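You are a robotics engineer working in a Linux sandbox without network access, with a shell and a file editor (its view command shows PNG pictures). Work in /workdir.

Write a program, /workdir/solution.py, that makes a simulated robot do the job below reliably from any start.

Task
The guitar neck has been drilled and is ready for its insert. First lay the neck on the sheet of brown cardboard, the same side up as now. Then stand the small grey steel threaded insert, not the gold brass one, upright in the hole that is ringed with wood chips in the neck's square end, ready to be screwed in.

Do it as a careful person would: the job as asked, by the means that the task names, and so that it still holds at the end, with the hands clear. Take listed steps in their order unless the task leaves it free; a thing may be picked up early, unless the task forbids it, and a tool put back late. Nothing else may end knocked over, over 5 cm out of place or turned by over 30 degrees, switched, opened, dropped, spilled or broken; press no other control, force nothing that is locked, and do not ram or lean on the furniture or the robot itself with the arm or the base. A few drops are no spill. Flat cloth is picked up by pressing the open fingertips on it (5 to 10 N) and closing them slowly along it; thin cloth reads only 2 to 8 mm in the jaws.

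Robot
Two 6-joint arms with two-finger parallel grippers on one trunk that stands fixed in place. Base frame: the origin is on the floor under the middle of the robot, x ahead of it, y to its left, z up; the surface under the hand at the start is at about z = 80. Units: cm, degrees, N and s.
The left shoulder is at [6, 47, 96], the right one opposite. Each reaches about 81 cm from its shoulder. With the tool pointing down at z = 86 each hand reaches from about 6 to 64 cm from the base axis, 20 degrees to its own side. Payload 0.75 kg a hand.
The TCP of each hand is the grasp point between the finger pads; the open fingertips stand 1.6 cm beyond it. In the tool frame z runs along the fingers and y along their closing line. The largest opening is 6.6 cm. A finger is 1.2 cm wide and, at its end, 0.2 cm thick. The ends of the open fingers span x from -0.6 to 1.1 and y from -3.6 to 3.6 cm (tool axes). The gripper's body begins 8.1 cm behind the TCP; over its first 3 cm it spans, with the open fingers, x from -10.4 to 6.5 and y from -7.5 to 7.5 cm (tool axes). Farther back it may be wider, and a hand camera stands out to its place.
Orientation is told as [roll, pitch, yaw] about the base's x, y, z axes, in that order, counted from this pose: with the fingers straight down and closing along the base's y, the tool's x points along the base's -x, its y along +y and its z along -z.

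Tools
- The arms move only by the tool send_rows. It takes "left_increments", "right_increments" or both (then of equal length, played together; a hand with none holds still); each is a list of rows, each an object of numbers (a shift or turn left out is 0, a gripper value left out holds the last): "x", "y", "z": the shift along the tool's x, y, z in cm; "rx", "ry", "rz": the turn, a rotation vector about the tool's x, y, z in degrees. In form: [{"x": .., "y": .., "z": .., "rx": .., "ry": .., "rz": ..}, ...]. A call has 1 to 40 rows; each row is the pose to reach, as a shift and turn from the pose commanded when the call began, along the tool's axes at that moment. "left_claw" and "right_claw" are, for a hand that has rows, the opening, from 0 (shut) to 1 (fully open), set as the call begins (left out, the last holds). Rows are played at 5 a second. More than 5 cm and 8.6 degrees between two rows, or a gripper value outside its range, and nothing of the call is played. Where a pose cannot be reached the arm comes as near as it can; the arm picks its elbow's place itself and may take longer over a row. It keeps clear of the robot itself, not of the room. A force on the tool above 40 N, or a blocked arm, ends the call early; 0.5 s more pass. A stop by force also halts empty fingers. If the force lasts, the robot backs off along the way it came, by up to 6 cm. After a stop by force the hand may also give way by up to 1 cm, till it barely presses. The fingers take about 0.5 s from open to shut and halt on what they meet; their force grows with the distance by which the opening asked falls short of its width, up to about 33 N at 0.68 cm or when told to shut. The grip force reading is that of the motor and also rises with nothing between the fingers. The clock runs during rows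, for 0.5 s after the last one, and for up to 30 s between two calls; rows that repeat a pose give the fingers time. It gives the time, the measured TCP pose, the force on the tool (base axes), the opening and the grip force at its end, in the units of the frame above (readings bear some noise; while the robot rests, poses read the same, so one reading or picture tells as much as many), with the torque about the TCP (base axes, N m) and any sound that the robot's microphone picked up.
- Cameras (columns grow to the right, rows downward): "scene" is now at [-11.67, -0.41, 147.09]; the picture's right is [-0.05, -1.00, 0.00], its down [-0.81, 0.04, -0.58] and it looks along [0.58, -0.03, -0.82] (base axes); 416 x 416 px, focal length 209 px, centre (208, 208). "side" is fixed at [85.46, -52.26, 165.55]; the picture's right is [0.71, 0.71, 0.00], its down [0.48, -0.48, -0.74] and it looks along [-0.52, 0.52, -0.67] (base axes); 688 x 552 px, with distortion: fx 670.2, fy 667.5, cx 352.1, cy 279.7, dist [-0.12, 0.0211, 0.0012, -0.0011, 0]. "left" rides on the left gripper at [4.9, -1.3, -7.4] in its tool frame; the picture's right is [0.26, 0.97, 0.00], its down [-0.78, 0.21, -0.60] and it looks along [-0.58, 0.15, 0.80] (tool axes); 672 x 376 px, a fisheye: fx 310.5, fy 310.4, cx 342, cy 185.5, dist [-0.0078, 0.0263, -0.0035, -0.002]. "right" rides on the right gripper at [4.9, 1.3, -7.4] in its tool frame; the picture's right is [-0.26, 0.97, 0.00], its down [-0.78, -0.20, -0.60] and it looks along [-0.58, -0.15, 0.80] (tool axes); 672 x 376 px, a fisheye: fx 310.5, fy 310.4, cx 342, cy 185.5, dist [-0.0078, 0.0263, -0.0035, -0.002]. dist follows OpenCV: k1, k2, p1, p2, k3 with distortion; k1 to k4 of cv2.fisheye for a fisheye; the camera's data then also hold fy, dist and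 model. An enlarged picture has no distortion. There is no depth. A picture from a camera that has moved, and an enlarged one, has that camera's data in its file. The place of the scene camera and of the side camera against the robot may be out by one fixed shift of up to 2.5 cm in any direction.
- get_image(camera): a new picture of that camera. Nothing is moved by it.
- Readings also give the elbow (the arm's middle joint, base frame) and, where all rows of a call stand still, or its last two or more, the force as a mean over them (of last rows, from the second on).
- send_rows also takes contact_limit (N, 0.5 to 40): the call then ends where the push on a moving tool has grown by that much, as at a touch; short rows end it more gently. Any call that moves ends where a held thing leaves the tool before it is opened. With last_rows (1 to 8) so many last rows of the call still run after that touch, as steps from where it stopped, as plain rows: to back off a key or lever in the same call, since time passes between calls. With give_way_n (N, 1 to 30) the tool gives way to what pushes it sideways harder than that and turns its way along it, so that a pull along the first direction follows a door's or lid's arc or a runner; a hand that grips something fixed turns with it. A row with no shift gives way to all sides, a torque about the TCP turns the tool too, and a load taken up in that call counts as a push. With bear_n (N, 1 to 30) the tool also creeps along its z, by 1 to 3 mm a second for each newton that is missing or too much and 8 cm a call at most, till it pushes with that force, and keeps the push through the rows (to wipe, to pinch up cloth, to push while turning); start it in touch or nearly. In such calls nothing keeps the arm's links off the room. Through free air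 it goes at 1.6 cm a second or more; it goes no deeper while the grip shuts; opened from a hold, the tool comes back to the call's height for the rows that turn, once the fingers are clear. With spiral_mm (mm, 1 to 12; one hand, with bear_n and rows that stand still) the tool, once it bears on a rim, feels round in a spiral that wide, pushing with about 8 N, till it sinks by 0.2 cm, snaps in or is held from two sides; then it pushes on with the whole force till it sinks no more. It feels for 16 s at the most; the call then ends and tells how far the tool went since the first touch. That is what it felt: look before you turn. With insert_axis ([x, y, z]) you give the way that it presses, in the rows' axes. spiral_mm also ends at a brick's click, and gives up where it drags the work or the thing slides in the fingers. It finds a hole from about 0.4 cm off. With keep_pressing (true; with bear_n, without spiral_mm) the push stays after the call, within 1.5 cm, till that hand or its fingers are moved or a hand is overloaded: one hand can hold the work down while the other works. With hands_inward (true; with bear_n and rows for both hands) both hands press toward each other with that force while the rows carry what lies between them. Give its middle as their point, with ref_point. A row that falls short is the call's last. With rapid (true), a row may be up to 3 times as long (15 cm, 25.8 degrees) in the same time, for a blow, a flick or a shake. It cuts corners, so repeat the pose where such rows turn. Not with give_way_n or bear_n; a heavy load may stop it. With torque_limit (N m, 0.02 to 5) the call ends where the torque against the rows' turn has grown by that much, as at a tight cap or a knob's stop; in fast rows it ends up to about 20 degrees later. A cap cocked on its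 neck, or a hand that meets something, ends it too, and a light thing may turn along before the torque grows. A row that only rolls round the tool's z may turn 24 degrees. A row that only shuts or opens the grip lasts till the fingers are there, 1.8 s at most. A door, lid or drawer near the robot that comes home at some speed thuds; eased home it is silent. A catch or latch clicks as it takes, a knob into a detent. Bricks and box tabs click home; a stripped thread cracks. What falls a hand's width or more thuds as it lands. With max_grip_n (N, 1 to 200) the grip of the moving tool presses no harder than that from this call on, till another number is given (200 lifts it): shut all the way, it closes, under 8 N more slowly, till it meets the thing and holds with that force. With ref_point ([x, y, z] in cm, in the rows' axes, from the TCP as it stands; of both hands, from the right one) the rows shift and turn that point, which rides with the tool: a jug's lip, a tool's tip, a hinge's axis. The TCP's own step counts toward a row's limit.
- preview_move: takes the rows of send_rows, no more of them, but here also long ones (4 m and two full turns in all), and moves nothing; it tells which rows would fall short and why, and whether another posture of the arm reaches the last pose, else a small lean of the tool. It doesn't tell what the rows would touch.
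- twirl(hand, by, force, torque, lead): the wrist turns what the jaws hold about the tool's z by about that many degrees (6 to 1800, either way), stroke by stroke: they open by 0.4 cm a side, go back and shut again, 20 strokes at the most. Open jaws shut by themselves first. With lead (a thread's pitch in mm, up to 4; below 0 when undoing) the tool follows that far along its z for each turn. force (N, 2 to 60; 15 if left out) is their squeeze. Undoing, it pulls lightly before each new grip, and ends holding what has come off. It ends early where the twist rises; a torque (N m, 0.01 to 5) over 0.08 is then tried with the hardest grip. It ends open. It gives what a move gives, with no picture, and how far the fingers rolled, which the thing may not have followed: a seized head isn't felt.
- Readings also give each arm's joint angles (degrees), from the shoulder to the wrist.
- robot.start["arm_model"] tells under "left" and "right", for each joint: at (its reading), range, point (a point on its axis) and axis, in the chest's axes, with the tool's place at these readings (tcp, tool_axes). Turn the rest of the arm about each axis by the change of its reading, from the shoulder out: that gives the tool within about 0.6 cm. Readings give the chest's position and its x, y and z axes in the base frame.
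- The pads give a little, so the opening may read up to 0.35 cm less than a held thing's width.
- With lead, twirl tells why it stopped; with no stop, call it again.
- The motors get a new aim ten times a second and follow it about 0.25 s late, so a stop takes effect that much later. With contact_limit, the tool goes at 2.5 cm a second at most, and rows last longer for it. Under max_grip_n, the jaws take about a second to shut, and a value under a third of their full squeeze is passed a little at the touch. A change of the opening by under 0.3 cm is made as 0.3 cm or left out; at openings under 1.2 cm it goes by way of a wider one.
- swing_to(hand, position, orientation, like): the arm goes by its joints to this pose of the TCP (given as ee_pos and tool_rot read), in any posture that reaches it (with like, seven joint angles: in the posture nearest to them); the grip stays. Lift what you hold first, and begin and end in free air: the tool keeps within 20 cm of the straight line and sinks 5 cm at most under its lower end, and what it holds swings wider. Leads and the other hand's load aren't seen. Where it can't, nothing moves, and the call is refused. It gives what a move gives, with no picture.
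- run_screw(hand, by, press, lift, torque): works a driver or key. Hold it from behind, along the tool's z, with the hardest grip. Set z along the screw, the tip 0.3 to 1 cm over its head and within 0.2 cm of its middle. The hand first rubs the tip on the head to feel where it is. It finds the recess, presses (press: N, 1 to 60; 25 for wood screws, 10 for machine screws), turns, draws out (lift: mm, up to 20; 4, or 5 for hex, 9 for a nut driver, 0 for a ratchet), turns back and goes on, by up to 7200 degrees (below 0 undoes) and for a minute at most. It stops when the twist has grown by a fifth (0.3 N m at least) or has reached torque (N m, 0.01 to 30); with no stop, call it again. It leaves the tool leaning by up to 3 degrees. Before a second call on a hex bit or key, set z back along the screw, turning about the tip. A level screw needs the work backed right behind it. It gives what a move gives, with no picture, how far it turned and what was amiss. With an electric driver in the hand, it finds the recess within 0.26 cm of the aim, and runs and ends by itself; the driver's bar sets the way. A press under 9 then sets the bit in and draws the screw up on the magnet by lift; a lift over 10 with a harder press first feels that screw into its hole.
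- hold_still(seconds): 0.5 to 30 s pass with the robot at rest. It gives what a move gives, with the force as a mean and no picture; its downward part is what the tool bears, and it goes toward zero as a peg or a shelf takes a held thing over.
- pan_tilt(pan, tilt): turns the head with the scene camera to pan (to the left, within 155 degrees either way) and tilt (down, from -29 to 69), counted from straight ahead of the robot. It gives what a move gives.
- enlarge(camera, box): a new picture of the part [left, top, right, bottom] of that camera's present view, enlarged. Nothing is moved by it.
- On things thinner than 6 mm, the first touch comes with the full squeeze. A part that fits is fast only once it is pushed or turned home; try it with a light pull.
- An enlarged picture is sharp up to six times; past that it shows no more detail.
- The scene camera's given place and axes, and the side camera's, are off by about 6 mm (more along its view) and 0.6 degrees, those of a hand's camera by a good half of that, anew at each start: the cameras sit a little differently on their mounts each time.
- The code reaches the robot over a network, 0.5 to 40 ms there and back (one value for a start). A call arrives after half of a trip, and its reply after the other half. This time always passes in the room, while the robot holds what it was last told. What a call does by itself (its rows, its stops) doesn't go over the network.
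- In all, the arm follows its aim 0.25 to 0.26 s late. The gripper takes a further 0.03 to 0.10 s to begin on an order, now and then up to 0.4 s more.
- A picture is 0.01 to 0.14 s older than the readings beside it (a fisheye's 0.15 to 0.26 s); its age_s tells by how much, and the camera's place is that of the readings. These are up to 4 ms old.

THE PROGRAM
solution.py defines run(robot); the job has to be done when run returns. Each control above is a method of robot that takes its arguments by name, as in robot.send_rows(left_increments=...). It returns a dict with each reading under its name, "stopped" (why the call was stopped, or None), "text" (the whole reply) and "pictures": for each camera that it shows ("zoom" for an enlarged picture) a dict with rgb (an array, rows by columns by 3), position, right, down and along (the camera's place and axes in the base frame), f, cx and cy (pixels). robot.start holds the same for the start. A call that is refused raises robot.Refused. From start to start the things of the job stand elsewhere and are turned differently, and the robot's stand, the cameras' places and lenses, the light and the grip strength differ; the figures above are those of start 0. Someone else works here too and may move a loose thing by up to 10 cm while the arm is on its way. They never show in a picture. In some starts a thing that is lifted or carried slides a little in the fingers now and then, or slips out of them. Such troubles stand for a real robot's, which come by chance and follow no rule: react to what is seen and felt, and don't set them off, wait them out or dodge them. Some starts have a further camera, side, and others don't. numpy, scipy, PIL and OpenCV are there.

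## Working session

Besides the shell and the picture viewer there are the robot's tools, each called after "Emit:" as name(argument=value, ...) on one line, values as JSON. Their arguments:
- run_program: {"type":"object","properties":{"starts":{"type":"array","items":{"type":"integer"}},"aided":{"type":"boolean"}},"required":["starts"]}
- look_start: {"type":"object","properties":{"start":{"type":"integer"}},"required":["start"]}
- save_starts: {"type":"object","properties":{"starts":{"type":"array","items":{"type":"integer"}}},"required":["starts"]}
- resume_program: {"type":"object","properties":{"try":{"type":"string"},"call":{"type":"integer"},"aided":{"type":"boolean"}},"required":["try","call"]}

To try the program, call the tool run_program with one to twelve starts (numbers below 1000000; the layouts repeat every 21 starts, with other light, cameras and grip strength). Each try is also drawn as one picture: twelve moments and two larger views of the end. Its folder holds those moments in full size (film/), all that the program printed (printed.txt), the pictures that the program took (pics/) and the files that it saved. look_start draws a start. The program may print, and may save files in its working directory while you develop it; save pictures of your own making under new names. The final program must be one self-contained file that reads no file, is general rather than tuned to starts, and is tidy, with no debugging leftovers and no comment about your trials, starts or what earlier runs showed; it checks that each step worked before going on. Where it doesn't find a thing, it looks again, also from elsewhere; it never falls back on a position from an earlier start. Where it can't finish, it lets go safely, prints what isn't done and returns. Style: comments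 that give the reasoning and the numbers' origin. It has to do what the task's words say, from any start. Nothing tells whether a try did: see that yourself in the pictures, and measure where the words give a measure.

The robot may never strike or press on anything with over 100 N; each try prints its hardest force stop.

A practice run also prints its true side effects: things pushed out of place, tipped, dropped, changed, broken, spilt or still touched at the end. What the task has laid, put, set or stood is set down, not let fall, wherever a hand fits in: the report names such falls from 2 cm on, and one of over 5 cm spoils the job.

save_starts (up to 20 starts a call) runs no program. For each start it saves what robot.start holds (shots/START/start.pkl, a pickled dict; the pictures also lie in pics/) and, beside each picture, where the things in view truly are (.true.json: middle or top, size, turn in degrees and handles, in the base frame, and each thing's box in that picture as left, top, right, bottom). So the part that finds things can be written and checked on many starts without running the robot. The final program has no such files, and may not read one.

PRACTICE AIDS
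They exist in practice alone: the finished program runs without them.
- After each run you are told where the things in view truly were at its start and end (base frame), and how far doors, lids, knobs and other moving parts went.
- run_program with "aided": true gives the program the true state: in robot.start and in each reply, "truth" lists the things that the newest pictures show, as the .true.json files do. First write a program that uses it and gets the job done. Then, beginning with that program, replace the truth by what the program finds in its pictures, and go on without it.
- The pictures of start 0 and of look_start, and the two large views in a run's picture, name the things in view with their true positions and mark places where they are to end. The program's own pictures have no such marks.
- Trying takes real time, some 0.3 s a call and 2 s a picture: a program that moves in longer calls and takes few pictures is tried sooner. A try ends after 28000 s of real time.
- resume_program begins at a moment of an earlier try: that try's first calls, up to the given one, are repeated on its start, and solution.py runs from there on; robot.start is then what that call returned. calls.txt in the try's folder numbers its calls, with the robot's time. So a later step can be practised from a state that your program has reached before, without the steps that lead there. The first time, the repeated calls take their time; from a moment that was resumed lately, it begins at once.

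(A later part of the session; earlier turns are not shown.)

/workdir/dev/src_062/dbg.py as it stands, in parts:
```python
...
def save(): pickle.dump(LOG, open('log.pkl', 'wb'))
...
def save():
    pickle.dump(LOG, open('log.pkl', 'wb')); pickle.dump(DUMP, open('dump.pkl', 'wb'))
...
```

```bash
cd /workdir; cmp solution.py dev/final_062.py && echo same; wc -l solution.py; cat runs/063_start305/calls.txt | head -220; cat runs/063_start305/printed.txt
```

```text
same
1739 solution.py
1 1.9 s swing_to
2 3.4 s swing_to
3 4.5 s pan_tilt
4 5.5 s hold_still
5 5.5 s get_image
6 5.5 s enlarge
7 5.5 s enlarge
8 5.5 s enlarge
9 5.6 s enlarge
10 5.6 s enlarge
11 5.6 s enlarge
12 5.6 s enlarge
13 5.6 s enlarge
14 14.1 s send_rows
15 16.8 s send_rows
16 17.8 s hold_still
17 17.8 s get_image
18 27.3 s send_rows
19 29.6 s send_rows
20 30.6 s hold_still
21 30.6 s get_image
22 39.7 s send_rows
23 43.0 s send_rows
24 44.1 s hold_still
25 44.1 s get_image
26 47.0 s hold_still
27 47.0 s get_image
28 50.5 s send_rows
29 51.5 s hold_still
30 51.6 s get_image
31 53.7 s send_rows
32 56.0 s send_rows
33 58.3 s send_rows
34 60.5 s send_rows
35 63.0 s send_rows
36 64.0 s send_rows
37 66.5 s send_rows
38 68.4 s send_rows
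39 70.5 s send_rows
40 72.6 s swing_to
41 74.5 s send_rows
42 76.2 s swing_to
43 77.3 s pan_tilt
44 78.3 s hold_still
45 78.4 s get_image
46 78.4 s enlarge
47 78.4 s enlarge
48 78.4 s enlarge
49 78.4 s enlarge
50 78.4 s enlarge
51 78.4 s enlarge
52 78.4 s enlarge
53 78.5 s enlarge
54 78.5 s enlarge
55 87.2 s send_rows
56 91.7 s send_rows
57 92.8 s hold_still
58 92.8 s get_image
59 96.2 s hold_still
60 96.2 s get_image
61 100.2 s send_rows
62 101.3 s hold_still
63 101.3 s get_image
64 103.6 s send_rows
65 105.9 s send_rows
66 108.2 s send_rows
67 110.4 s send_rows
68 111.9 s send_rows
69 113.8 s send_rows
70 116.0 s send_rows
71 119.1 s send_rows
72 122.2 s send_rows
73 123.1 s send_rows
74 125.6 s send_rows
75 127.6 s send_rows
76 129.7 s send_rows
77 131.3 s swing_to
78 133.4 s send_rows
79 134.9 s swing_to
80 136.2 s pan_tilt
81 137.2 s hold_still
82 137.2 s get_image
83 137.2 s enlarge
84 137.3 s enlarge
85 137.3 s enlarge
86 137.3 s enlarge
87 137.3 s enlarge
88 137.3 s enlarge
89 137.3 s enlarge
90 137.3 s enlarge
91 137.3 s enlarge
92 146.0 s send_rows
93 150.8 s send_rows
94 151.8 s hold_still
95 151.8 s get_image
96 155.0 s hold_still
97 155.0 s get_image
98 158.7 s send_rows
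99 159.7 s hold_still
100 159.7 s get_image
101 162.0 s send_rows
102 164.3 s send_rows
103 166.7 s send_rows
104 168.9 s send_rows
105 171.6 s send_rows
106 172.5 s send_rows
107 175.1 s send_rows
108 177.2 s send_rows
109 179.3 s send_rows
110 180.9 s swing_to
111 182.8 s send_rows
112 184.3 s swing_to
113 185.5 s pan_tilt
114 186.5 s hold_still
115 186.5 s get_image
116 186.5 s enlarge
117 186.5 s enlarge
118 186.5 s enlarge
119 186.5 s enlarge
120 186.5 s enlarge
121 186.6 s enlarge
122 186.6 s enlarge
123 186.6 s enlarge
124 194.5 s send_rows
125 199.3 s send_rows
126 200.3 s hold_still
127 200.3 s get_image
128 203.3 s hold_still
129 203.3 s get_image
130 207.2 s send_rows
131 208.2 s hold_still
132 208.2 s get_image
133 210.3 s send_rows
134 212.6 s send_rows
135 214.2 s swing_to
136 216.3 s send_rows
137 217.8 s swing_to
138 219.0 s pan_tilt
139 220.0 s hold_still
140 220.0 s get_image
141 220.0 s enlarge
142 220.0 s enlarge
143 220.0 s enlarge
144 220.0 s enlarge
145 220.0 s enlarge
146 220.1 s enlarge
147 220.1 s enlarge
148 220.1 s enlarge
149 220.1 s enlarge
150 228.4 s send_rows
151 233.2 s send_rows
152 234.2 s hold_still
153 234.2 s get_image
154 237.1 s hold_still
155 237.1 s get_image
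156 240.9 s send_rows
157 241.9 s hold_still
158 241.9 s get_image
159 244.2 s send_rows
160 246.5 s send_rows
161 248.9 s send_rows
162 251.2 s send_rows
163 253.9 s send_rows
164 254.9 s send_rows
165 257.8 s send_rows
166 259.9 s send_rows
167 262.0 s send_rows
168 263.6 s swing_to
169 265.7 s send_rows
170 267.3 s swing_to
171 268.6 s pan_tilt
172 269.6 s hold_still
173 269.6 s get_image
174 269.6 s enlarge
175 269.6 s enlarge
176 269.6 s enlarge
177 269.6 s enlarge
178 269.6 s enlarge
179 269.6 s enlarge
180 269.7 s enlarge
181 269.7 s enlarge
182 269.7 s enlarge
183 277.7 s send_rows
184 282.5 s send_rows
185 283.5 s hold_still
186 283.5 s get_image
187 286.4 s hold_still
188 286.5 s get_image
189 290.3 s send_rows
190 291.3 s hold_still
191 291.3 s get_image
192 293.4 s send_rows
193 295.9 s send_rows
194 297.4 s swing_to
195 299.5 s send_rows
196 301.1 s swing_to
197 302.2 s pan_tilt
198 303.2 s hold_still
199 303.3 s get_image
200 303.3 s enlarge
201 303.3 s enlarge
202 303.3 s enlarge
203 303.3 s enlarge
204 303.3 s enlarge
205 303.3 s enlarge
206 303.3 s enlarge
207 303.4 s enlarge
208 310.7 s send_rows
209 315.5 s send_rows
210 316.5 s hold_still
211 316.5 s get_image
212 319.4 s hold_still
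213 319.4 s get_image
214 323.4 s send_rows
215 324.4 s hold_still
216 324.4 s get_image
217 326.7 s send_rows
218 328.8 s send_rows
219 331.1 s send_rows
220 333.3 s send_rows
Looking again: a move was cut short: stopped in row 6 (right hand): the held thing left the tool; the commanded pose is now the measured one.
Looking again: a move was cut short: stopped in row 10 (right hand): the held thing left the tool; the commanded pose is now the measured one.
Looking again: a move was cut short: stopped in row 7 (right hand): the held thing left the tool; the commanded pose is now the measured one.
Looking again: a move was cut short: stopped in row 8 (left hand): the force on the tool passed its limit at 54 N (the readings are from after the stop); the commanded pose is now the measured one.
Looking again: a move was cut short: stopped in row 8 (left hand): the held thing left the tool; the commanded pose is now the measured one.
Looking again: a move was cut short: stopped in row 8 (left hand): the force on the tool passed its limit at 46 N (the readings are from after the stop); the commanded pose is now the measured one.
```

```bash
cd /workdir; ls runs/063_start305 runs/063_start305/film; ls runs/063_start305/pics | head -100; ls src
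```

```text
runs/063_start305:
calls.txt
film
film.png
pics
printed.txt
solution.py

runs/063_start305/film:
00_0s.png
01_27s.png
02_61s.png
03_93s.png
04_119s.png
05_146s.png
06_184s.png
07_220s.png
08_270s.png
09_355s.png
10_400s.png
11_455s.png
000_left.json
000_left.png
000_right.json
000_right.png
000_scene.json
000_scene.png
000_side.json
000_side.png
006_scene.json
006_scene.png
007_zoom.json
007_zoom.png
008_zoom.json
008_zoom.png
009_zoom.json
009_zoom.png
010_zoom.json
010_zoom.png
011_zoom.json
011_zoom.png
012_zoom.json
012_zoom.png
013_zoom.json
013_zoom.png
014_zoom.json
014_zoom.png
019_left.json
019_left.png
024_right.json
024_right.png
029_left.json
029_left.png
032_right.json
032_right.png
035_left.json
035_left.png
055_scene.json
055_scene.png
056_zoom.json
056_zoom.png
057_zoom.json
057_zoom.png
058_zoom.json
058_zoom.png
059_zoom.json
059_zoom.png
060_zoom.json
060_zoom.png
061_zoom.json
061_zoom.png
062_zoom.json
062_zoom.png
063_zoom.json
063_zoom.png
064_zoom.json
064_zoom.png
070_left.json
070_left.png
072_right.json
072_right.png
076_left.json
076_left.png
100_scene.json
100_scene.png
101_zoom.json
101_zoom.png
102_zoom.json
102_zoom.png
103_zoom.json
103_zoom.png
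104_zoom.json
104_zoom.png
105_zoom.json
105_zoom.png
106_zoom.json
106_zoom.png
107_zoom.json
107_zoom.png
108_zoom.json
108_zoom.png
109_zoom.json
109_zoom.png
114_left.json
114_left.png
117_right.json
117_right.png
120_left.json
120_left.png
138_scene.json
138_scene.png
139_zoom.json
139_zoom.png
140_zoom.json
140_zoom.png
141_zoom.json
141_zoom.png
142_zoom.json
142_zoom.png
143_zoom.json
143_zoom.png
10_geo.py
20_map.py
30_reg.py
35_tips.py
40_arm.py
50_neck.py
60_insert.py
70_main.py
dbg.py
```

View /workdir/runs/063_start305/film.png

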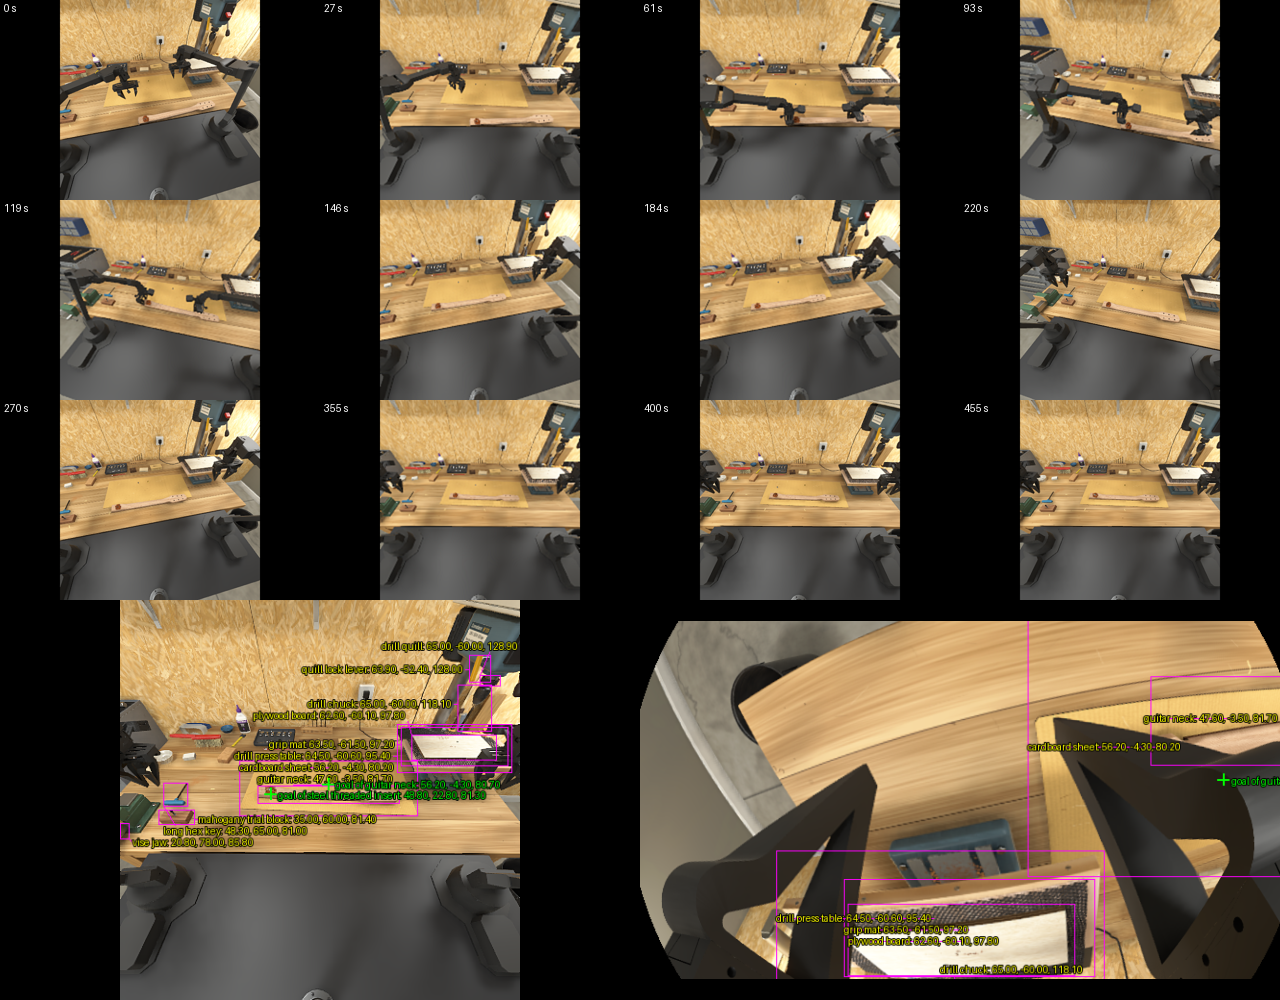

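```bash
cd /workdir; cat src/50_neck.py; cat src/70_main.py
```

```text
# ---------------------------------------------------------------- step 1: the neck

# The hands hold the square heel behind the hole, and the shaft just short of the nut.
HEEL_GRIP, HEAD_GRIP = -3.0, 38.5
LEANS = np.arange(10, 39, 2)            # leaning more, the camera's mount would touch the head
# The lift clears the inserts by 1.5 and no more, so that the neck has little to fall.
LIFT = SHEET_Z - BENCH_Z + INSERT_HEIGHT + 1.5
# The parts of the way ahead and sideways: mostly sideways first, as tools stand beside the sheet.
STAGES = ((0, 0), (0.05, 0.2), (0.12, 0.55), (0.25, 0.87), (0.6, 1), (1, 1))


def neck_holds(rig, neck):
    """For each hand, the heel's first: where along the neck it grips, and which way it leans."""
    heel, head = rig.hands if neck.axes[1, 0] < 0 else rig.hands[::-1]
    return {heel: (HEEL_GRIP, 0), head: (HEAD_GRIP, 180)}


def hold_pose(neck, hold, lean, z):
    along, facing = hold
    return at_height(neck.world([along, 0]), z), leaning(neck.yaw + facing, lean)


def place_costs(survey, turned, holes):
    """How poor places for the neck are: near the sheet's edge or an insert. Over 90 won't do.

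    The places are those of the hole, for a neck that lies like the one at the origin.
    """
    margin = inside_sheet(survey.sheet, holes[:, None] + turned.world(NECK_RIM)).min(-1)
    off_centre = norm(holes + turned.world([NECK_MIDDLE, 0]) - survey.sheet.origin)
    costs = np.where(margin < 0.5, np.inf, 2 * over(2, margin) + 0.05 * off_centre)
    for insert, room in ((survey.steel, 3.2), (survey.brass, 2.6)):     # fingers go round the steel
        if insert is not None:
            gap = outside_neck(turned, insert[:2] - holes)
            costs += 3 * over(room, gap) + 100 * (gap < 1.8)
    if survey.steel is not None and survey.steel[0] > survey.sheet.origin[0]:
        # On the sheet's far half it takes a flat hand, whose camera comes low 12 short of it.
        costs += 0.3 * over(15, outside_neck(turned, survey.steel[:2] - holes))
    return costs


def reach_costs(survey, turned, holes, hand, hold, lean):
    """How awkward it is for a hand to take the neck to such places at this lean."""
    tip, axes = hold_pose(turned, hold, lean, SHEET_Z + 3)
    tips = tip + at_height(holes, 0.0)
    at_first = hand.span(*hold_pose(survey.neck, hold, lean, BENCH_Z + 7))
    span = np.maximum(hand.span(tips, axes), at_first)
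    costs = 0.3 * over(span, EASY_SPAN) ** 2 + 20 * over(span, MAX_SPAN) + 0.03 * lean
    if hand.side < 0:                   # the drill press's table overhangs the sheet's right end
        costs += 0.7 * over(np.abs(survey.sheet.local(hand.wrist(tips, axes))[:, 0]), 25)
    if hold[0] == HEEL_GRIP:            # this hand will also have to reach the hole, leaning little
        costs += over(norm(holes - hand.shoulder[:2]), 62)
    return costs


def plan_carry(survey, holds):
    """The best place for the neck on the sheet, and the lean of each hand for the carry."""
    sheet, neck = survey.sheet, survey.neck
    square = neck.yaw + (sheet.yaw - neck.yaw + 90) % 180 - 90
    middles = sheet.world(grid((-7, -14), (7.1, 14.1), 0.5).reshape(-1, 2))
    plans = []
    for skew in range(-12, 13, 2):
        turned = Frame((0, 0), square + skew)
        holes = middles - turned.world([NECK_MIDDLE, 0])
        costs, leans = place_costs(survey, turned, holes) + 0.03 * abs(skew), {}
        for hand, hold in holds.items():
            by_lean = [reach_costs(survey, turned, holes, hand, hold, lean) for lean in LEANS]
            costs, leans[hand] = costs + np.min(by_lean, 0), LEANS[np.argmin(by_lean, 0)]
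        i = np.argmin(costs)
        plans.append((costs[i], Frame(holes[i], turned.yaw), {h: leans[h][i] for h in holds}))
    cost, place, leans = cheapest(plans)
    log('plan', cost, place.origin, place.yaw, list(leans.values()))
    if cost > 90:
        raise Trouble("there is no free place on the sheet that both hands reach")
    return place, leans


def check_chips(hand, survey):
    """Someone may have moved the neck since the map was made: are the chips still there?"""
    step = 0.15
    points = at_height(survey.neck.origin + grid((-6, -6), (6, 6), step), BENCH_Z + NECK_HEIGHT)

    def heap(rgb):
        red = ratio(rgb, 0, 1)
        redder = blur(np.clip(red - np.median(red), 0, 0.4), 1.5 / step)
        return redder.max(), points[peak(redder)]

    mapped, was_at = heap(survey.colours(points)[0])
    seen, is_at = heap(hand.on_map(View(hand.look())).sample(points)[0])
    log('chips', was_at, mapped, is_at, seen)
    # A whole heap rates over 0.2. Without one, only the fingers can tell that the neck is there.
    if mapped > 0.12 and (seen < 0.06 or norm(is_at - was_at) > 1.2):
        raise Trouble("the neck is no longer where it was seen")


class Carry:
    """The neck's trip, with a hand near each end: its length would twist it out of one."""

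    def __init__(self, rig, survey):
        self.rig, self.survey, self.holds = rig, survey, neck_holds(rig, survey.neck)
        self.place, self.leans = plan_carry(survey, self.holds)
        # The 1 cm wide tips grip low, where the sides are steep: their lower corner is 0.5 up.
        self.low = {hand: 0.5 + 0.5 * np.sin(np.radians(lean)) for hand, lean in self.leans.items()}

    def poses(self, neck, height):
        return {hand: hold_pose(neck, hold, self.leans[hand], BENCH_Z + self.low[hand] + height)
                for hand, hold in self.holds.items()}

    def holding(self):
        """The hands whose opening is the neck's width; the pads give by up to 0.35."""
        return [hand for hand, (along, _) in self.holds.items()
                if abs(hand.read("opening") - 2 * half_width(along)) < 0.6]

    def check_hold(self):
        if len(self.holding()) < 2:
            raise Trouble("a hand has no proper hold of the neck")

    def approach(self):
        """Bring the open fingers down round the neck."""
        rig, neck, hands = self.rig, self.survey.neck, list(self.holds)
        rig.grip(dict.fromkeys(hands, FULL_OPENING))
        rig.move(self.poses(neck, 9.4), step=4)
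        for hand in hands:
            hand.locate(self.survey)
        rig.move(self.poses(neck, 3.8), step=1.2)
        check_chips(hands[0], self.survey)
        for hand, pose in self.poses(neck, 0).items():
            hand.move(*pose, step=0.5)
            # Close to its own body, the robot stops the fingers short; 1 of the side is enough.
            height = hand.tip()[2] - BENCH_Z
            if height > NECK_HEIGHT - 1:
                raise Trouble("the fingers did not get down beside the neck")
            self.low[hand] = max(self.low[hand], height - 0.2)
            # Going down, the joints' friction reads as 5 to 10 N. More is a fingertip on the bench.
            if hand.read("wrist_force")[2] > 12:
                hand.offset[2] -= 0.3
                hand.move(*pose)

    def cross(self):
        """Lift, carry and lower. What the load makes an arm sag is added to the next stage."""
        neck, place, sag = self.survey.neck, self.place, dict.fromkeys(self.holds, 0.2)
        for ahead, aside in STAGES:
            self.check_hold()
            goals = self.poses(Frame(neck.origin + (ahead, aside) * (place.origin - neck.origin),
                                     neck.yaw + ahead * (place.yaw - neck.yaw)), LIFT)
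            raised = {hand: (tip + sag[hand] * UP, axes) for hand, (tip, axes) in goals.items()}
            self.rig.move(raised, step=1.2 if ahead else 0.5)
            for hand, (tip, _) in goals.items():
                sag[hand] += 0.6 * (tip - hand.tip())[2]
        self.check_hold()
        # The hands' height is good to 0.3, so that much lower the neck is sure to lie.
        self.rig.move(self.poses(place, SHEET_Z - BENCH_Z - 0.3), step=0.3)

    def land(self):
        """A hand that has lost the neck is now above it: only one that still holds it goes down."""
        goals = {}
        for hand in self.holding():
            ground = surface_z(self.survey.sheet, hand.tip())
            goals[hand] = at_height(hand.tip(), ground + self.low[hand]), hand.axes
        if goals:
            self.rig.move(goals, step=0.3)


def lay_neck(rig, survey):
    carry = Carry(rig, survey)
    carry.approach()
    try:
        rig.grip(dict.fromkeys(carry.holds, 0))
        carry.cross()
    except Trouble:
        insist(carry.land)
        raise
    finally:
        rig.release(dict.fromkeys(carry.holds, FULL_OPENING))
        clear = {hand: (at_height(hand.tip(), BENCH_Z + 5), hand.axes) for hand in carry.holds}
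        rig.move(clear, step=0.7)


# ---------------------------------------------------------------- the job

ROUNDS = 18                             # an untroubled job takes two or three


class Job:
    """What is done so far, as the latest look shows it."""

    def __init__(self, rig):
        self.rig = rig
        self.laid = False               # whether the neck lies on the sheet
        self.seated_at = None           # where on the neck the hand saw the insert stand
        self.steel = self.brass = None  # where the inserts were last seen
        self.tried_at = None            # where the head last sent a hand for the steel one
        self.sheet_home = None          # where the sheet belongs, while it is drawn nearer

    def done(self):
        return self.laid and self.seated_at is not None and self.sheet_home is None

    def look(self):
        survey = self.rig.survey()
        tell(self.rig, 'survey')
        self.laid = survey.neck_on_sheet()
        if self.sheet_home and norm(survey.sheet.origin - self.sheet_home.origin) < 2:
            self.sheet_home = None
        if survey.brass is None:
            survey.brass = self.brass
        self.brass = survey.brass
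        if survey.steel is not None:
            self.steel = survey.steel
            # The hand has seen it seated; the head, good to about 1, must find it nowhere else.
            if self.seated_at is not None:
                if norm(survey.neck.local(survey.steel) - self.seated_at) > 1.2:
                    self.seated_at = None
        return survey

    def step(self, survey):
        """Do the first thing that isn't done yet."""
        for hand in self.rig.hands:
            if hand.mount is None:
                calibrate(hand, survey)
        if not self.laid:
            survey.steel = self.steel   # a neck that hides it must still be laid clear of it
            lay_neck(self.rig, survey)
        elif self.seated_at is None:
            self.fetch_insert(survey)
        else:
            slide_sheet(self.rig, survey, self.sheet_home)

    def fetch_insert(self, survey):
        # If the head shows it just where a hand has been for it in vain, the head may be wrong.
        tried_at, self.tried_at = self.tried_at, survey.steel
        if survey.steel is None or tried_at is not None and norm(survey.steel - tried_at) < 1:
            self.tried_at = None
            survey.steel = search_by_hand(self.rig, survey)
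        cost, *route = plan_insert(self.rig, survey)
        sheet, home = survey.sheet, self.sheet_home or survey.sheet
        far_half = inside_sheet(sheet, survey.steel) > 0 and survey.steel[0] > sheet.origin[0]
        # The soft arms draw the sheet by about 5.5 of the 8; the bench has room for that twice.
        if cost > 10 and far_half and norm(sheet.origin - home.origin) < 9:
            self.sheet_home = home
            slide_sheet(self.rig, survey, Frame(sheet.origin - [8, 0], sheet.yaw))
        elif cost > 40:                 # the arm would be all but straight
            raise Trouble("no hand can reach the steel insert")
        else:
            self.seated_at = move_insert(self.rig, survey, *route)


def run(robot):
    """Look, do a step, and look again. Each step lets go by itself; each look parks the hands."""
    job = Job(Rig(robot))
    for rounds_left in range(ROUNDS, -1, -1):
        try:
            survey = job.look()
            if job.done():
                log('DONE')
                return
            if rounds_left:
                job.step(survey)
        except (Trouble, ValueError) as trouble:    # the latter where a fit has nothing to go on
            print(f"Looking again: {trouble}.")
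            log('TROUBLE', trouble); tell(job.rig, 'trouble')
            job.rig.look_elsewhere()
    log('FAILED')
    if not job.laid:
        print("Not done: the neck does not lie on the cardboard.")
    if job.seated_at is None:
        print("Not done: the steel insert does not stand in the hole.")
    if job.sheet_home:
        print("Not done: the cardboard is not back in its place.")
```

```bash
cd /workdir; cat src/40_arm.py; ls runs/063_start305/pics | grep -E 'left|right' | grep png
```

```text
# ---------------------------------------------------------------- the arms

# The fingers, in tool axes, from the gripper's data and from the hand cameras' view of them.
TIP = np.array([0.4, 0.0, 1.7])         # the middle of the fingertips' end
TIP_OUTLINE = np.array([[-0.32, 0, 0.7], [-0.1, 0, 1.7], [0.92, 0, 1.7], [0.95, 0.11, 1.7],
                        [1.29, 0.81, 0]])       # one fingertip, with y counted from its pad
FULL_OPENING = 6.6
# From the arm model: the wrist lies 20 behind the TCP, and at most 60.6 from the shoulder.
WRIST_TO_TCP, FULL_SPAN = 20.0, 60.6
# The straighter the arm, the more force its joints' friction reads as: near the 40 N stop at 58.
EASY_SPAN, MAX_SPAN = 54.0, 57.0
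MIN_BEND = 13                           # for the wrist: twice what the readings may be off by
JOINTS = [0, 1, 3, 4, 5, 6]             # of the seven readings; the third never turns
ROW_LENGTH, ROW_ANGLE, ROWS = 4.8, 8.3, 39      # just under what send_rows takes


class Hand:
    """One arm, moved in the map's frame by the place of its fingertips and the tool's axes."""

    def __init__(self, rig, name, side):
        self.rig, self.name, self.side = rig, name, side
        start = rig.robot.start
        model, chest = start["arm_model"][name], np.array(start["chest position"])
        self.zero = np.array(model["at"])[JOINTS]
        self.pivots = np.array(model["point"])[JOINTS] + chest
        self.spindles = unit(np.array(model["axis"])[JOINTS])
        self.home = np.array(model["tcp"]) + chest, nearest_rotation(np.array(model["tool_axes"]).T)
        self.shoulder = self.pivots[1]
        self.first = self.reading()
        self.aim = self.first                       # the pose that the robot was last told
        self.axes = self.first[1]                   # the tool's axes that were last wanted
        self.shut = False                           # whether the fingers may be holding something
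        self.way = np.ones(6)                       # the way each joint last turned
        self.twist, self.offset = np.eye(3), np.zeros(3)    # from the readings to the map
        self.mount = None                           # how far the camera sits from where it reads

    # -- readings

    def read(self, key):
        return self.rig.reply[f"{self.name}_{key}"]

    def reading(self):
        rotation = Rotation.from_euler("xyz", self.read("tool_rot"), degrees=True)
        return np.array(self.read("ee_pos")), rotation.as_matrix() @ DOWN

    def pose(self):
        tcp, axes = self.reading()
        axes = self.twist @ axes
        return tcp + self.offset + axes @ TIP, axes

    def tip(self):
        return self.pose()[0]

    def as_read(self, tip, axes):
        return tip - axes @ TIP - self.offset, self.twist.T @ axes

    def joints(self):
        return self.inverse(*self.reading(), np.array(self.read("joint angles"))[JOINTS])

    # -- kinematics

    def forward(self, angles):
        """The TCP, the tool's axes and the Jacobian at these joint angles."""
        rotation, shift, spindles, pivots = np.eye(3), np.zeros(3), [], []
        for spindle, pivot, angle in zip(self.spindles, self.pivots, angles - self.zero):
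            spindles.append(rotation @ spindle)
            pivots.append(rotation @ pivot + shift)
            own = turn(spindle * angle)
            shift, rotation = shift + rotation @ (pivot - own @ pivot), rotation @ own
        tcp = rotation @ self.home[0] + shift
        jacobian = np.hstack([np.radians(np.cross(spindles, tcp - pivots)), spindles]).T
        return tcp, rotation @ self.home[1], jacobian

    def inverse(self, tcp, axes, angles):
        """The joint angles for a pose, by damped Newton steps from these."""
        for _ in range(60):
            now, now_axes, jacobian = self.forward(angles)
            miss = np.r_[tcp - now, rotvec(axes @ now_axes.T)]
            if np.abs(miss).max() < 1e-3:
                break
            step = np.linalg.solve(jacobian.T @ jacobian + 1e-5 * np.eye(6), jacobian.T @ miss)
            angles = angles + step * min(1, 15 / np.abs(step).max())
        return angles

    def wrist(self, tip, axes):
        return tip - axes @ (TIP + [0, 0, WRIST_TO_TCP]) - self.offset

    def span(self, tip, axes):
        return norm(self.wrist(tip, axes) - self.shoulder)

    def bend(self, tip, axes):
        """How far the fingers point below the forearm's line, plus half of how far beside it.

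        In line with it two joints coincide and moves fall short; above it the wrist flips over.
        Upper arm and forearm are equally long, so the elbow stands over the middle of the span.
        """
        line = self.wrist(tip, axes) - self.shoulder
        slope = np.arcsin(unit(line)[2]) - np.arccos(min(norm(line) / FULL_SPAN, 1))
        level = unit(at_height(line, 0.0))
        below, beside = np.sin(slope) * level - np.cos(slope) * UP, np.cross(UP, level)
        return np.degrees(axes[:, 2] @ below + 0.5 * abs(axes[:, 2] @ beside))

    def lag(self, angles):
        """How far each joint rests from its command: a fit of readings against commands.

        Friction holds a joint back whichever way it went, and the arm's weight adds to
        that where shoulder and elbow have been lifting.
        """
        tcp, axes, _ = self.forward(angles)
        lever = norm((tcp - WRIST_TO_TCP * axes[:, 2] - self.shoulder)[:2])
        rising = np.array([-0.17, 0.018 * lever - 0.65, -0.02, -0.14, -0.18, -0.1])
        falling = np.array([0.13, 0.049 * lever + 0.26, 0.87, 0.12, 0.29, 0.12])
        return (rising + falling + self.way * (rising - falling)) / 2

    def aims_for(self, path):
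        """The poses to command so that the soft arm follows a path of (tip, axes)."""
        angles = self.joints()
        stuck, aims = angles, []
        for tip, axes in path:
            angles = self.inverse(*self.as_read(tip, axes), angles)
            # Smaller turns than these aren't worth reversing a joint through its friction.
            turning = np.abs(angles - stuck) > [0.03, 0.08, 0.12, 0.08, 0.08, 0.1]
            self.way = np.where(turning, np.sign(angles - stuck), self.way)
            stuck = np.where(turning, angles, stuck)
            aims.append(self.forward(angles - self.lag(angles))[:2])
        return aims

    def take_stop(self, relaxed):
        """Infer the command from where the arm has got to. Relaxed, it only bears its weight."""
        self.way, angles = self.way * (not relaxed), self.joints()
        self.aim, self.axes = self.forward(angles - self.lag(angles))[:2], self.pose()[1]

    # -- moves

    def move(self, tip, axes=None, step=2.5):
        self.rig.move({self: (tip, self.axes if axes is None else axes)}, step)

    def grip(self, opening, force=200):
        self.rig.grip({self: opening}, force)

    def rise(self, height):
        """Straight up, and toward the shoulder as far as a stretched arm needs."""
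        tip, axes = self.pose()
        if tip[2] < height - 0.5:
            tip = at_height(tip, height)
            excess = over(self.span(tip, axes), MAX_SPAN - 0.5)
            self.move(tip - excess * unit(at_height(tip - self.shoulder, 0.0)), axes, step=1.5)

    def park(self):
        """Up and to the side, out of the head camera's view of the work, and never with a load."""
        if self.shut:
            self.rig.release({self: FULL_OPENING})
        self.rise(BENCH_Z + 14)                     # a swing may sink by 5
        place = np.array([27.0, 48.0 * self.side, 110.0])
        if norm(self.aim[0] - place) > 0.01:
            before = self.joints()
            reply = self.rig.call("swing_to", hand=self.name, position=place.tolist(),
                                  orientation=[0, 0, 0])
            self.aim, self.axes, self.way = (place, DOWN), DOWN, np.sign(self.joints() - before)
            self.rig.check(reply, [self])

    # -- the hand's camera

    def look(self):
        self.rig.call("hold_still", seconds=0.5)    # a fisheye picture is up to 0.26 s old
        return self.rig.picture(self.name)

    def on_map(self, view):
        """A view from the hand's present pose, with all that is known of its errors taken out."""
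        tcp, axes = self.reading()
        return view.moved(tcp, axes @ self.mount, np.eye(3)).moved(tcp, self.offset, self.twist)

    def close_look(self, point, radius):
        """An enlarged picture round a point; the first picture tells how the camera rides."""
        (tcp, axes), (first_tcp, first_axes) = self.reading(), self.first
        whole = View(self.rig.robot.start["pictures"][self.name])
        whole = self.on_map(whole.moved(first_tcp, tcp - first_tcp, axes @ first_axes.T))
        return self.on_map(View(self.rig.enlarge(self.name, whole, point, radius)))

    def true_up(self, seen, known, twist):
        """Correct the hand's pose by a landmark, which was seen at one place but is at another."""
        tcp = self.reading()[0] + self.offset
        self.twist = twist @ self.twist
        self.offset = self.offset + known - tcp - twist @ (seen - tcp)

    def find_mount(self, picture):
        """Shift the camera in the tool's frame till it sees both fingertips where they are."""
        view, (tcp, axes) = View(picture), self.reading()
        edges = Edges(view, slopes(brightness(view.rgb), 1.0) / 0.8)
        outline = divided(TIP_OUTLINE + [0, self.read("opening") / 2, 0], 8)
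        fingers = np.array([outline[::-1], outline * [1, -1, 1]])

        def rate(shifts):
            return edges.rate(tcp + (fingers - shifts[..., None, None, :]) @ axes.T).min(-1)

        # A mount is off by some 0.3 cm; 1 cm covers it.
        across = grid((-1, -1), (1, 1), 0.04).reshape(-1, 2)
        layers = (at_height(across, z) for z in np.arange(-1.2, 1.21, 0.1))
        shift = max((layer[np.argmax(rate(layer))] for layer in layers), key=rate)
        shift, rating = climb(rate, shift, np.array([0.02, 0.02, 0.05]))
        log(self.name, 'seat', shift, round(float(rating), 2))
        if rating < 0.42:                           # under half of a sharp outline
            raise Trouble(f"the {self.name} camera does not show its fingertips clearly")
        self.mount = shift

    def locate(self, survey, picture=None, wide=False):
        """Match a picture to the map and correct the hand's pose by it. Returns the view."""
        view = self.on_map(View(picture or self.look()))
        tcp = self.reading()[0] + self.offset
        # At first the hand may be 6 degrees out and the map 3 cm; later only what posture adds.
        tilts, margin = ((-5, -2.5, 0, 2.5, 5), 5.5) if wide else ((-2, 0, 2), 2.0)
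        true, score = match_to_map(survey, view, tcp, tilts, margin)
        twist = true.axes @ view.axes.T
        shift = true.pos - tcp - twist @ (view.pos - tcp)
        log(self.name, 'locate', round(float(score), 2), rotvec(twist), shift)
        if score < 0.3 or norm(shift) > margin + 1 or norm(rotvec(twist)) > 2.5 * max(tilts) + 1:
            raise Trouble(f"the {self.name} hand's picture does not match the map")
        self.twist, self.offset = twist @ self.twist, self.offset + shift
        return true


def between(a, b, part):
    """The pose that lies this part of the way from pose a to pose b."""
    return a[0] + part * (b[0] - a[0]), turn(part * rotvec(b[1] @ a[1].T)) @ a[1]


def in_steps(legs, length, angle):
    """For each hand's leg (from pose, to pose), equally many steps, none over these limits."""
    count = 1 + int(max(max(norm(b[0] - a[0]) / length, norm(rotvec(b[1] @ a[1].T)) / angle)
                        for a, b in legs.values()))
    return {hand: [between(*leg, (i + 1) / count) for i in range(count)]
            for hand, leg in legs.items()}


class Rig:
    """The robot: its latest readings, its two hands and its head camera."""

    def __init__(self, robot):
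        self.robot, self.reply = robot, robot.start
        self.hands = Hand(self, "left", 1), Hand(self, "right", -1)
        self.gazes = [(0, 50), (12, 48), (-12, 52)]     # the head's pan and tilt, tried in turn
        self.head_drop = None                           # how much lower the head is than it reads

    def nearest_hand(self, point):
        return min(self.hands, key=lambda hand: norm(point - hand.shoulder))

    def call(self, control, **arguments):
        try:
            reply = getattr(self.robot, control)(**arguments)
        except self.robot.Refused as refusal:
            raise Trouble(f"{control} was refused: {refusal}") from None
        if "left_ee_pos" in reply:
            self.reply = reply
        return reply

    def picture(self, camera):
        return self.call("get_image", camera=camera)["pictures"][camera]

    def enlarge(self, camera, view, point, radius):
        """A close picture of what lies within a radius of a point."""
        size = np.array(view.rgb.shape[1::-1])
        half = min(int(radius * view.pixels_per_cm(point)), size.min() // 2 - 1)
        middle = np.clip(np.round(view.project(point)), half, size - half)
        box = [int(edge) for edge in np.r_[middle - half, middle + half]]
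        return self.call("enlarge", camera=camera, box=box)["pictures"]["zoom"]

    # -- moves, for one hand or for both together

    def play(self, aims, **options):
        for hand, line in aims.items():
            tcp, axes = hand.aim
            rows = [np.r_[(p - tcp) @ axes, rotvec(axes.T @ a)].tolist() for p, a in line]
            options[f"{hand.name}_increments"] = [dict(zip(("x", "y", "z", "rx", "ry", "rz"), row))
                                                  for row in rows]
        reply = self.call("send_rows", **options)
        for hand, line in aims.items():
            hand.aim = line[-1]
        self.check(reply, aims)

    def check(self, reply, hands):
        """A row that falls short ends a call just as a stop does, but only the text tells so.

        A little short will do, since every step goes on from where the hand is read to be.
        """
        stop = reply["stopped"]
        if stop or "out of reach" in reply["text"]:
            log('STOP', stop, [(h.name, h.tip(), h.read('opening'), h.read('joint angles')) for h in hands], [k + str(v) for k, v in reply.items() if 'reach' in k])
            wanted = {hand: hand.aim for hand in hands}
            for hand in hands:
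                hand.take_stop(relaxed=bool(stop))
            near = all(norm(hand.aim[0] - tcp) < 1.5 and norm(rotvec(hand.aim[1] @ axes.T)) < 3
                       for hand, (tcp, axes) in wanted.items())
            if stop or not near:
                raise Trouble(f"a move was cut short: {stop or 'a pose was out of reach'}")

    def follow(self, paths, **options):
        """Play paths of equal length, one for each moving hand."""
        corners = {hand: [hand.aim, *hand.aims_for(path)] for hand, path in paths.items()}
        aims = {hand: [] for hand in paths}
        for legs in zip(*map(itertools.pairwise, corners.values())):
            for hand, steps in in_steps(dict(zip(paths, legs)), ROW_LENGTH, ROW_ANGLE).items():
                aims[hand] += steps
        for hand, path in paths.items():
            hand.axes = path[-1][1]
        while any(aims.values()):
            # The last row is played twice, so that the arm has settled when it is read.
            rows = {hand: line[:ROWS] + line[:ROWS][-1:] for hand, line in aims.items()}
            self.play(rows, **options)
            aims = {hand: line[ROWS:] for hand, line in aims.items()}
        for hand, path in paths.items():
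            log('  ', hand.name, 'at', hand.tip(), 'miss', hand.tip() - path[-1][0], rotvec(hand.pose()[1] @ hand.axes.T), 'F', hand.read('wrist_force'), hand.read('opening'))

    def move(self, goals, step=2.5):
        """Straight lines from where the hands are to (tip, axes), at so many cm a row."""
        legs = {hand: (hand.pose(), goal) for hand, goal in goals.items()}
        self.follow(in_steps(legs, step, 5))

    def relax(self, hands):
        """Stop pressing, so that the hands neither sag nor drag when they let go."""
        for hand in hands:
            hand.way = np.zeros(6)
        self.follow({hand: [hand.pose()] for hand in hands})

    def grip(self, openings, force=200):
        """Set the fingers, for 1.6 s: under a force limit they take a second, and start late."""
        claws = {f"{hand.name}_claw": opening / FULL_OPENING for hand, opening in openings.items()}
        for hand, opening in openings.items():
            hand.shut |= opening == 0
        self.play({hand: [hand.aim] * 8 for hand in openings}, max_grip_n=force, **claws)
        for hand, opening in openings.items():
            hand.shut = opening == 0
        log('grip', [(hand.name, hand.read('opening'), hand.read('grasp_force'), hand.tip()) for hand in openings])

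    def release(self, openings):
        """Open for certain: a stop would leave the fingers halfway."""
        with contextlib.suppress(Trouble):
            self.relax(openings)
        insist(lambda: self.grip(openings))

    # -- the head

    def survey(self):
        """Clear the hands away and map the bench, turning the head till it sees the work."""
        for hand in self.hands:
            hand.park()
        for _ in self.gazes[1:]:
            with contextlib.suppress(Trouble):
                return self.map_bench(*self.gazes[0])
            self.look_elsewhere()
        return self.map_bench(*self.gazes[0])

    def look_elsewhere(self):
        self.gazes.append(self.gazes.pop(0))

    def head_view(self, picture):
        return View(picture).moved(0, -(self.head_drop or 0) * UP, np.eye(3))

    def map_bench(self, pan, tilt):
        self.call("pan_tilt", pan=pan, tilt=tilt)
        self.call("hold_still", seconds=0.5)
        whole = self.head_view(self.picture("scene"))
        # Tiles 40 cm across have all the detail that the camera gives; turned, it sees one more.
        tiles = [(31, y) for y in (-58, -29, 0, 29, 58)] + [(61, y) for y in (-33, 2, 37)]
        tiles += [(26, 72 * np.sign(pan))] if pan else []
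        survey = Survey([self.head_view(self.enlarge("scene", whole, at_height(tile, BENCH_Z), 20))
                         for tile in tiles])
        scale = survey.find_neck(BENCH_Z)
        if self.head_drop is None:
            # The neck's known length tells how high the camera really is.
            self.head_drop = (survey.eye[2] - BENCH_Z - NECK_HEIGHT) * (1 - 1 / scale)
            survey.lower_camera(self.head_drop)
        survey.find_sheet()
        survey.find_neck(surface_z(survey.sheet, survey.neck.world([NECK_MIDDLE, 0])))
        survey.steel, survey.brass = (next(iter(feet), None) for feet in survey.find_inserts())
        log('survey neck', survey.neck.origin, survey.neck.yaw, 'sheet', survey.sheet.origin, survey.sheet.yaw, 'steel', survey.steel, survey.brass, scale)
        return survey


def calibrate(hand, survey):
    """Over the near corner of the sheet: a light ground for the fingertips, edges for the map."""
    hand.grip(FULL_OPENING)
    for outward, inside, height in ((20, 2, 14), (15, 4, 17), (18, -1, 11)):
        across = SHEET_SIZE[1] / 2 - inside
        spots = survey.sheet.world([[outward * hand.side, way * across] for way in (-1, 1)])
        spot = at_height(spots[np.argmin(spots[:, 0])], SHEET_Z + height)
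        try:
            hand.move(spot, leaning(heading(spot - hand.shoulder), 0), step=4)
            picture = hand.look()
            hand.find_mount(picture)
            hand.locate(survey, picture, wide=True)
            return
        except Trouble:
            log('TROUBLE calibrating', hand.name)
            hand.mount = None
    raise Trouble(f"the {hand.name} hand can't find itself on the map")
000_left.png
000_right.png
019_left.png
024_right.png
029_left.png
032_right.png
035_left.png
070_left.png
072_right.png
076_left.png
114_left.png
117_right.png
120_left.png
151_left.png
153_right.png
156_left.png
179_left.png
181_right.png
184_left.png
214_left.png
217_right.png
220_left.png
241_left.png
244_right.png
247_left.png
```

```bash
cd /workdir; cat src/10_geo.py | head -120; grep -n "def surface_z" -A8 src/*.py; grep -n "def neck_on_sheet" -A12 src/*.py; python3 - <<'E'
from PIL import Image
ims=[Image.open(f'runs/063_start305/pics/{n}.png') for n in ('151_left','156_left','214_left','220_left')]
m=Image.new('RGB',(1344,752))
for i,im in enumerate(ims): m.paste(im,((i%2)*672,(i//2)*376))
m.save('v/m.png')
E
```

```text
"""Lay the guitar neck on the cardboard, then stand the steel insert in its hole.

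The head camera maps the bench from above. Each hand matches its own pictures to that
map, which takes out what the motor readings and the camera mounts are off by. Both hands
carry the neck; one hand then takes the insert and steers it into the hole by sight. If the
insert stands out of reach, the cardboard is drawn nearer with it and slid back at the end.
Every step ends with a new look at the bench, which decides what is done next.

Units are cm, degrees and N, in the base frame unless a comment says otherwise.
"""
import contextlib
import copy
import itertools

import cv2
import numpy as np
from scipy.optimize import least_squares, minimize
from scipy.spatial.transform import Rotation

# The bench's height is given with the task. The sizes of the work are measured on pictures
# of it; where it lies is always found anew.
BENCH_Z = 80.0
SHEET_Z = 80.4
SHEET_SIZE = np.array([78.0, 34.6])     # the width is taken at the ends of its bowed edge
NECK_HEIGHT = 2.7
NECK_TOP = SHEET_Z + NECK_HEIGHT        # once it lies on the sheet
FINGERBOARD = 0.6                       # the height of the dark stripe at the foot of its sides
# Along the neck, distances count from the hole toward the head: (distance, half width).
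NECK_OUTLINE = np.array([[-5.6, 2.8], [7, 2.65], [41.3, 2.2], [43, 2.3], [45.3, 3.7],
                         [57, 2.9], [58.5, 1.0]])
HEEL_END = 3.0                          # where the flat top of its square end begins to narrow
NECK_MIDDLE = NECK_OUTLINE[[0, -1], 0].mean()
NECK_RIM = np.vstack([NECK_OUTLINE, NECK_OUTLINE * [1, -1]])
TUNERS = np.array([[d, side * w] for d, w in ((46.55, 2.15), (50.55, 1.97), (54.55, 1.8))
                   for side in (-1, 1)])
INSERT_RADIUS, INSERT_HEIGHT = 0.6, 1.3
FACE_RADIUS = 0.455                     # the insert's flat top
SOCKET_FLATS = 0.6                      # the hexagon in it, across its flats
HOLE_RADIUS = 0.527

UP = np.array([0.0, 0.0, 1.0])
DOWN = np.diag([-1.0, 1.0, -1.0])       # the tool's axes at orientation [0, 0, 0]


class Trouble(Exception):
    """A step did not work. The caller looks again and has another go."""


def insist(action):
    """For what must not be left half done by a stop, such as putting a load down."""
    for _ in range(2):
        with contextlib.suppress(Trouble):
            return action()
    return action()


# ---------------------------------------------------------------- geometry

def turn(vector):
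    return Rotation.from_rotvec(vector, degrees=True).as_matrix()


def rotvec(matrix):
    return Rotation.from_matrix(matrix).as_rotvec(degrees=True)


def nearest_rotation(matrix):
    u, _, vt = np.linalg.svd(matrix)
    return u @ vt


def norm(vector):
    return np.linalg.norm(vector, axis=-1)


def unit(vector):
    vector = np.asarray(vector, float)
    return vector / norm(vector)[..., None]


def over(value, limit):
    return np.maximum(value - limit, 0)


def cheapest(choices):
    return min(choices, key=lambda choice: choice[0])


def heading(vector):
    return np.degrees(np.arctan2(vector[1], vector[0]))


def tilt_of(axis):
    return np.degrees(np.arccos(np.clip(axis[2], -1, 1)))


def tipping(axis):
    """The shortest turn that takes the vertical to this axis."""
    pivot = np.cross(UP, axis)
    return turn(pivot * tilt_of(axis) / (norm(pivot) + 1e-9))


def at_height(xy, z):
    xy = np.asarray(xy, float)[..., :2]
    return np.concatenate([xy, np.broadcast_to(z, xy.shape[:-1])[..., None]], -1)


def leaning(azimuth, lean):
    """Tool axes with the fingers leaning toward an azimuth and closing level."""
    return turn(azimuth * UP) @ turn([0, -lean, 0]) @ DOWN


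class Frame:
    """Where a flat-lying thing is: an origin and the heading of its long axis."""

    def __init__(self, origin, yaw):
        self.origin, self.yaw = np.array(origin[:2], float), float(yaw)
        self.axes = turn(yaw * UP)[:2, :2]

    def world(self, local):
src/10_geo.py:143:def surface_z(sheet, points):
src/10_geo.py-144-    return np.where(inside_sheet(sheet, points) > 0, SHEET_Z, BENCH_Z)
src/10_geo.py-145-
src/10_geo.py-146-
src/10_geo.py-147-# ---------------------------------------------------------------- pictures
src/10_geo.py-148-
src/10_geo.py-149-class View:
src/10_geo.py-150-    """A picture with its camera: pinhole, or fisheye for a hand's whole picture."""
src/10_geo.py-151-
src/20_map.py:102:    def neck_on_sheet(self):
src/20_map.py-103-        return inside_sheet(self.sheet, self.neck.world(NECK_RIM)).min() > 0
src/20_map.py-104-
src/20_map.py-105-    def find_sheet(self):
src/20_map.py-106-        """The rectangle of the sheet's size that is more like card inside than outside.
src/20_map.py-107-
src/20_map.py-108-        Card is about 0.15 yellower than the bench, and its flutes run across the bench's grain.
src/20_map.py-109-        """
src/20_map.py-110-        rgb, seen = self.colours(at_height(grid(MAP_LOW, MAP_HIGH, MAP_STEP), SHEET_Z))
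src/20_map.py-111-        slope_x, slope_y = (blur(np.abs(g), 3) for g in np.gradient(blur(brightness(rgb), 1.2)))
src/20_map.py-112-        card = blur(ratio(rgb, 1, 2), 2) + 0.1 * (slope_y - slope_x) / (slope_y + slope_x + 1e-5)
src/20_map.py-113-        brown = seen & (blur(ratio(rgb, 0, 2), 2) > 0.3)
src/20_map.py-114-        layers, step = np.dstack([card, brown])[::2, ::2].astype(np.float32), 2 * MAP_STEP
```

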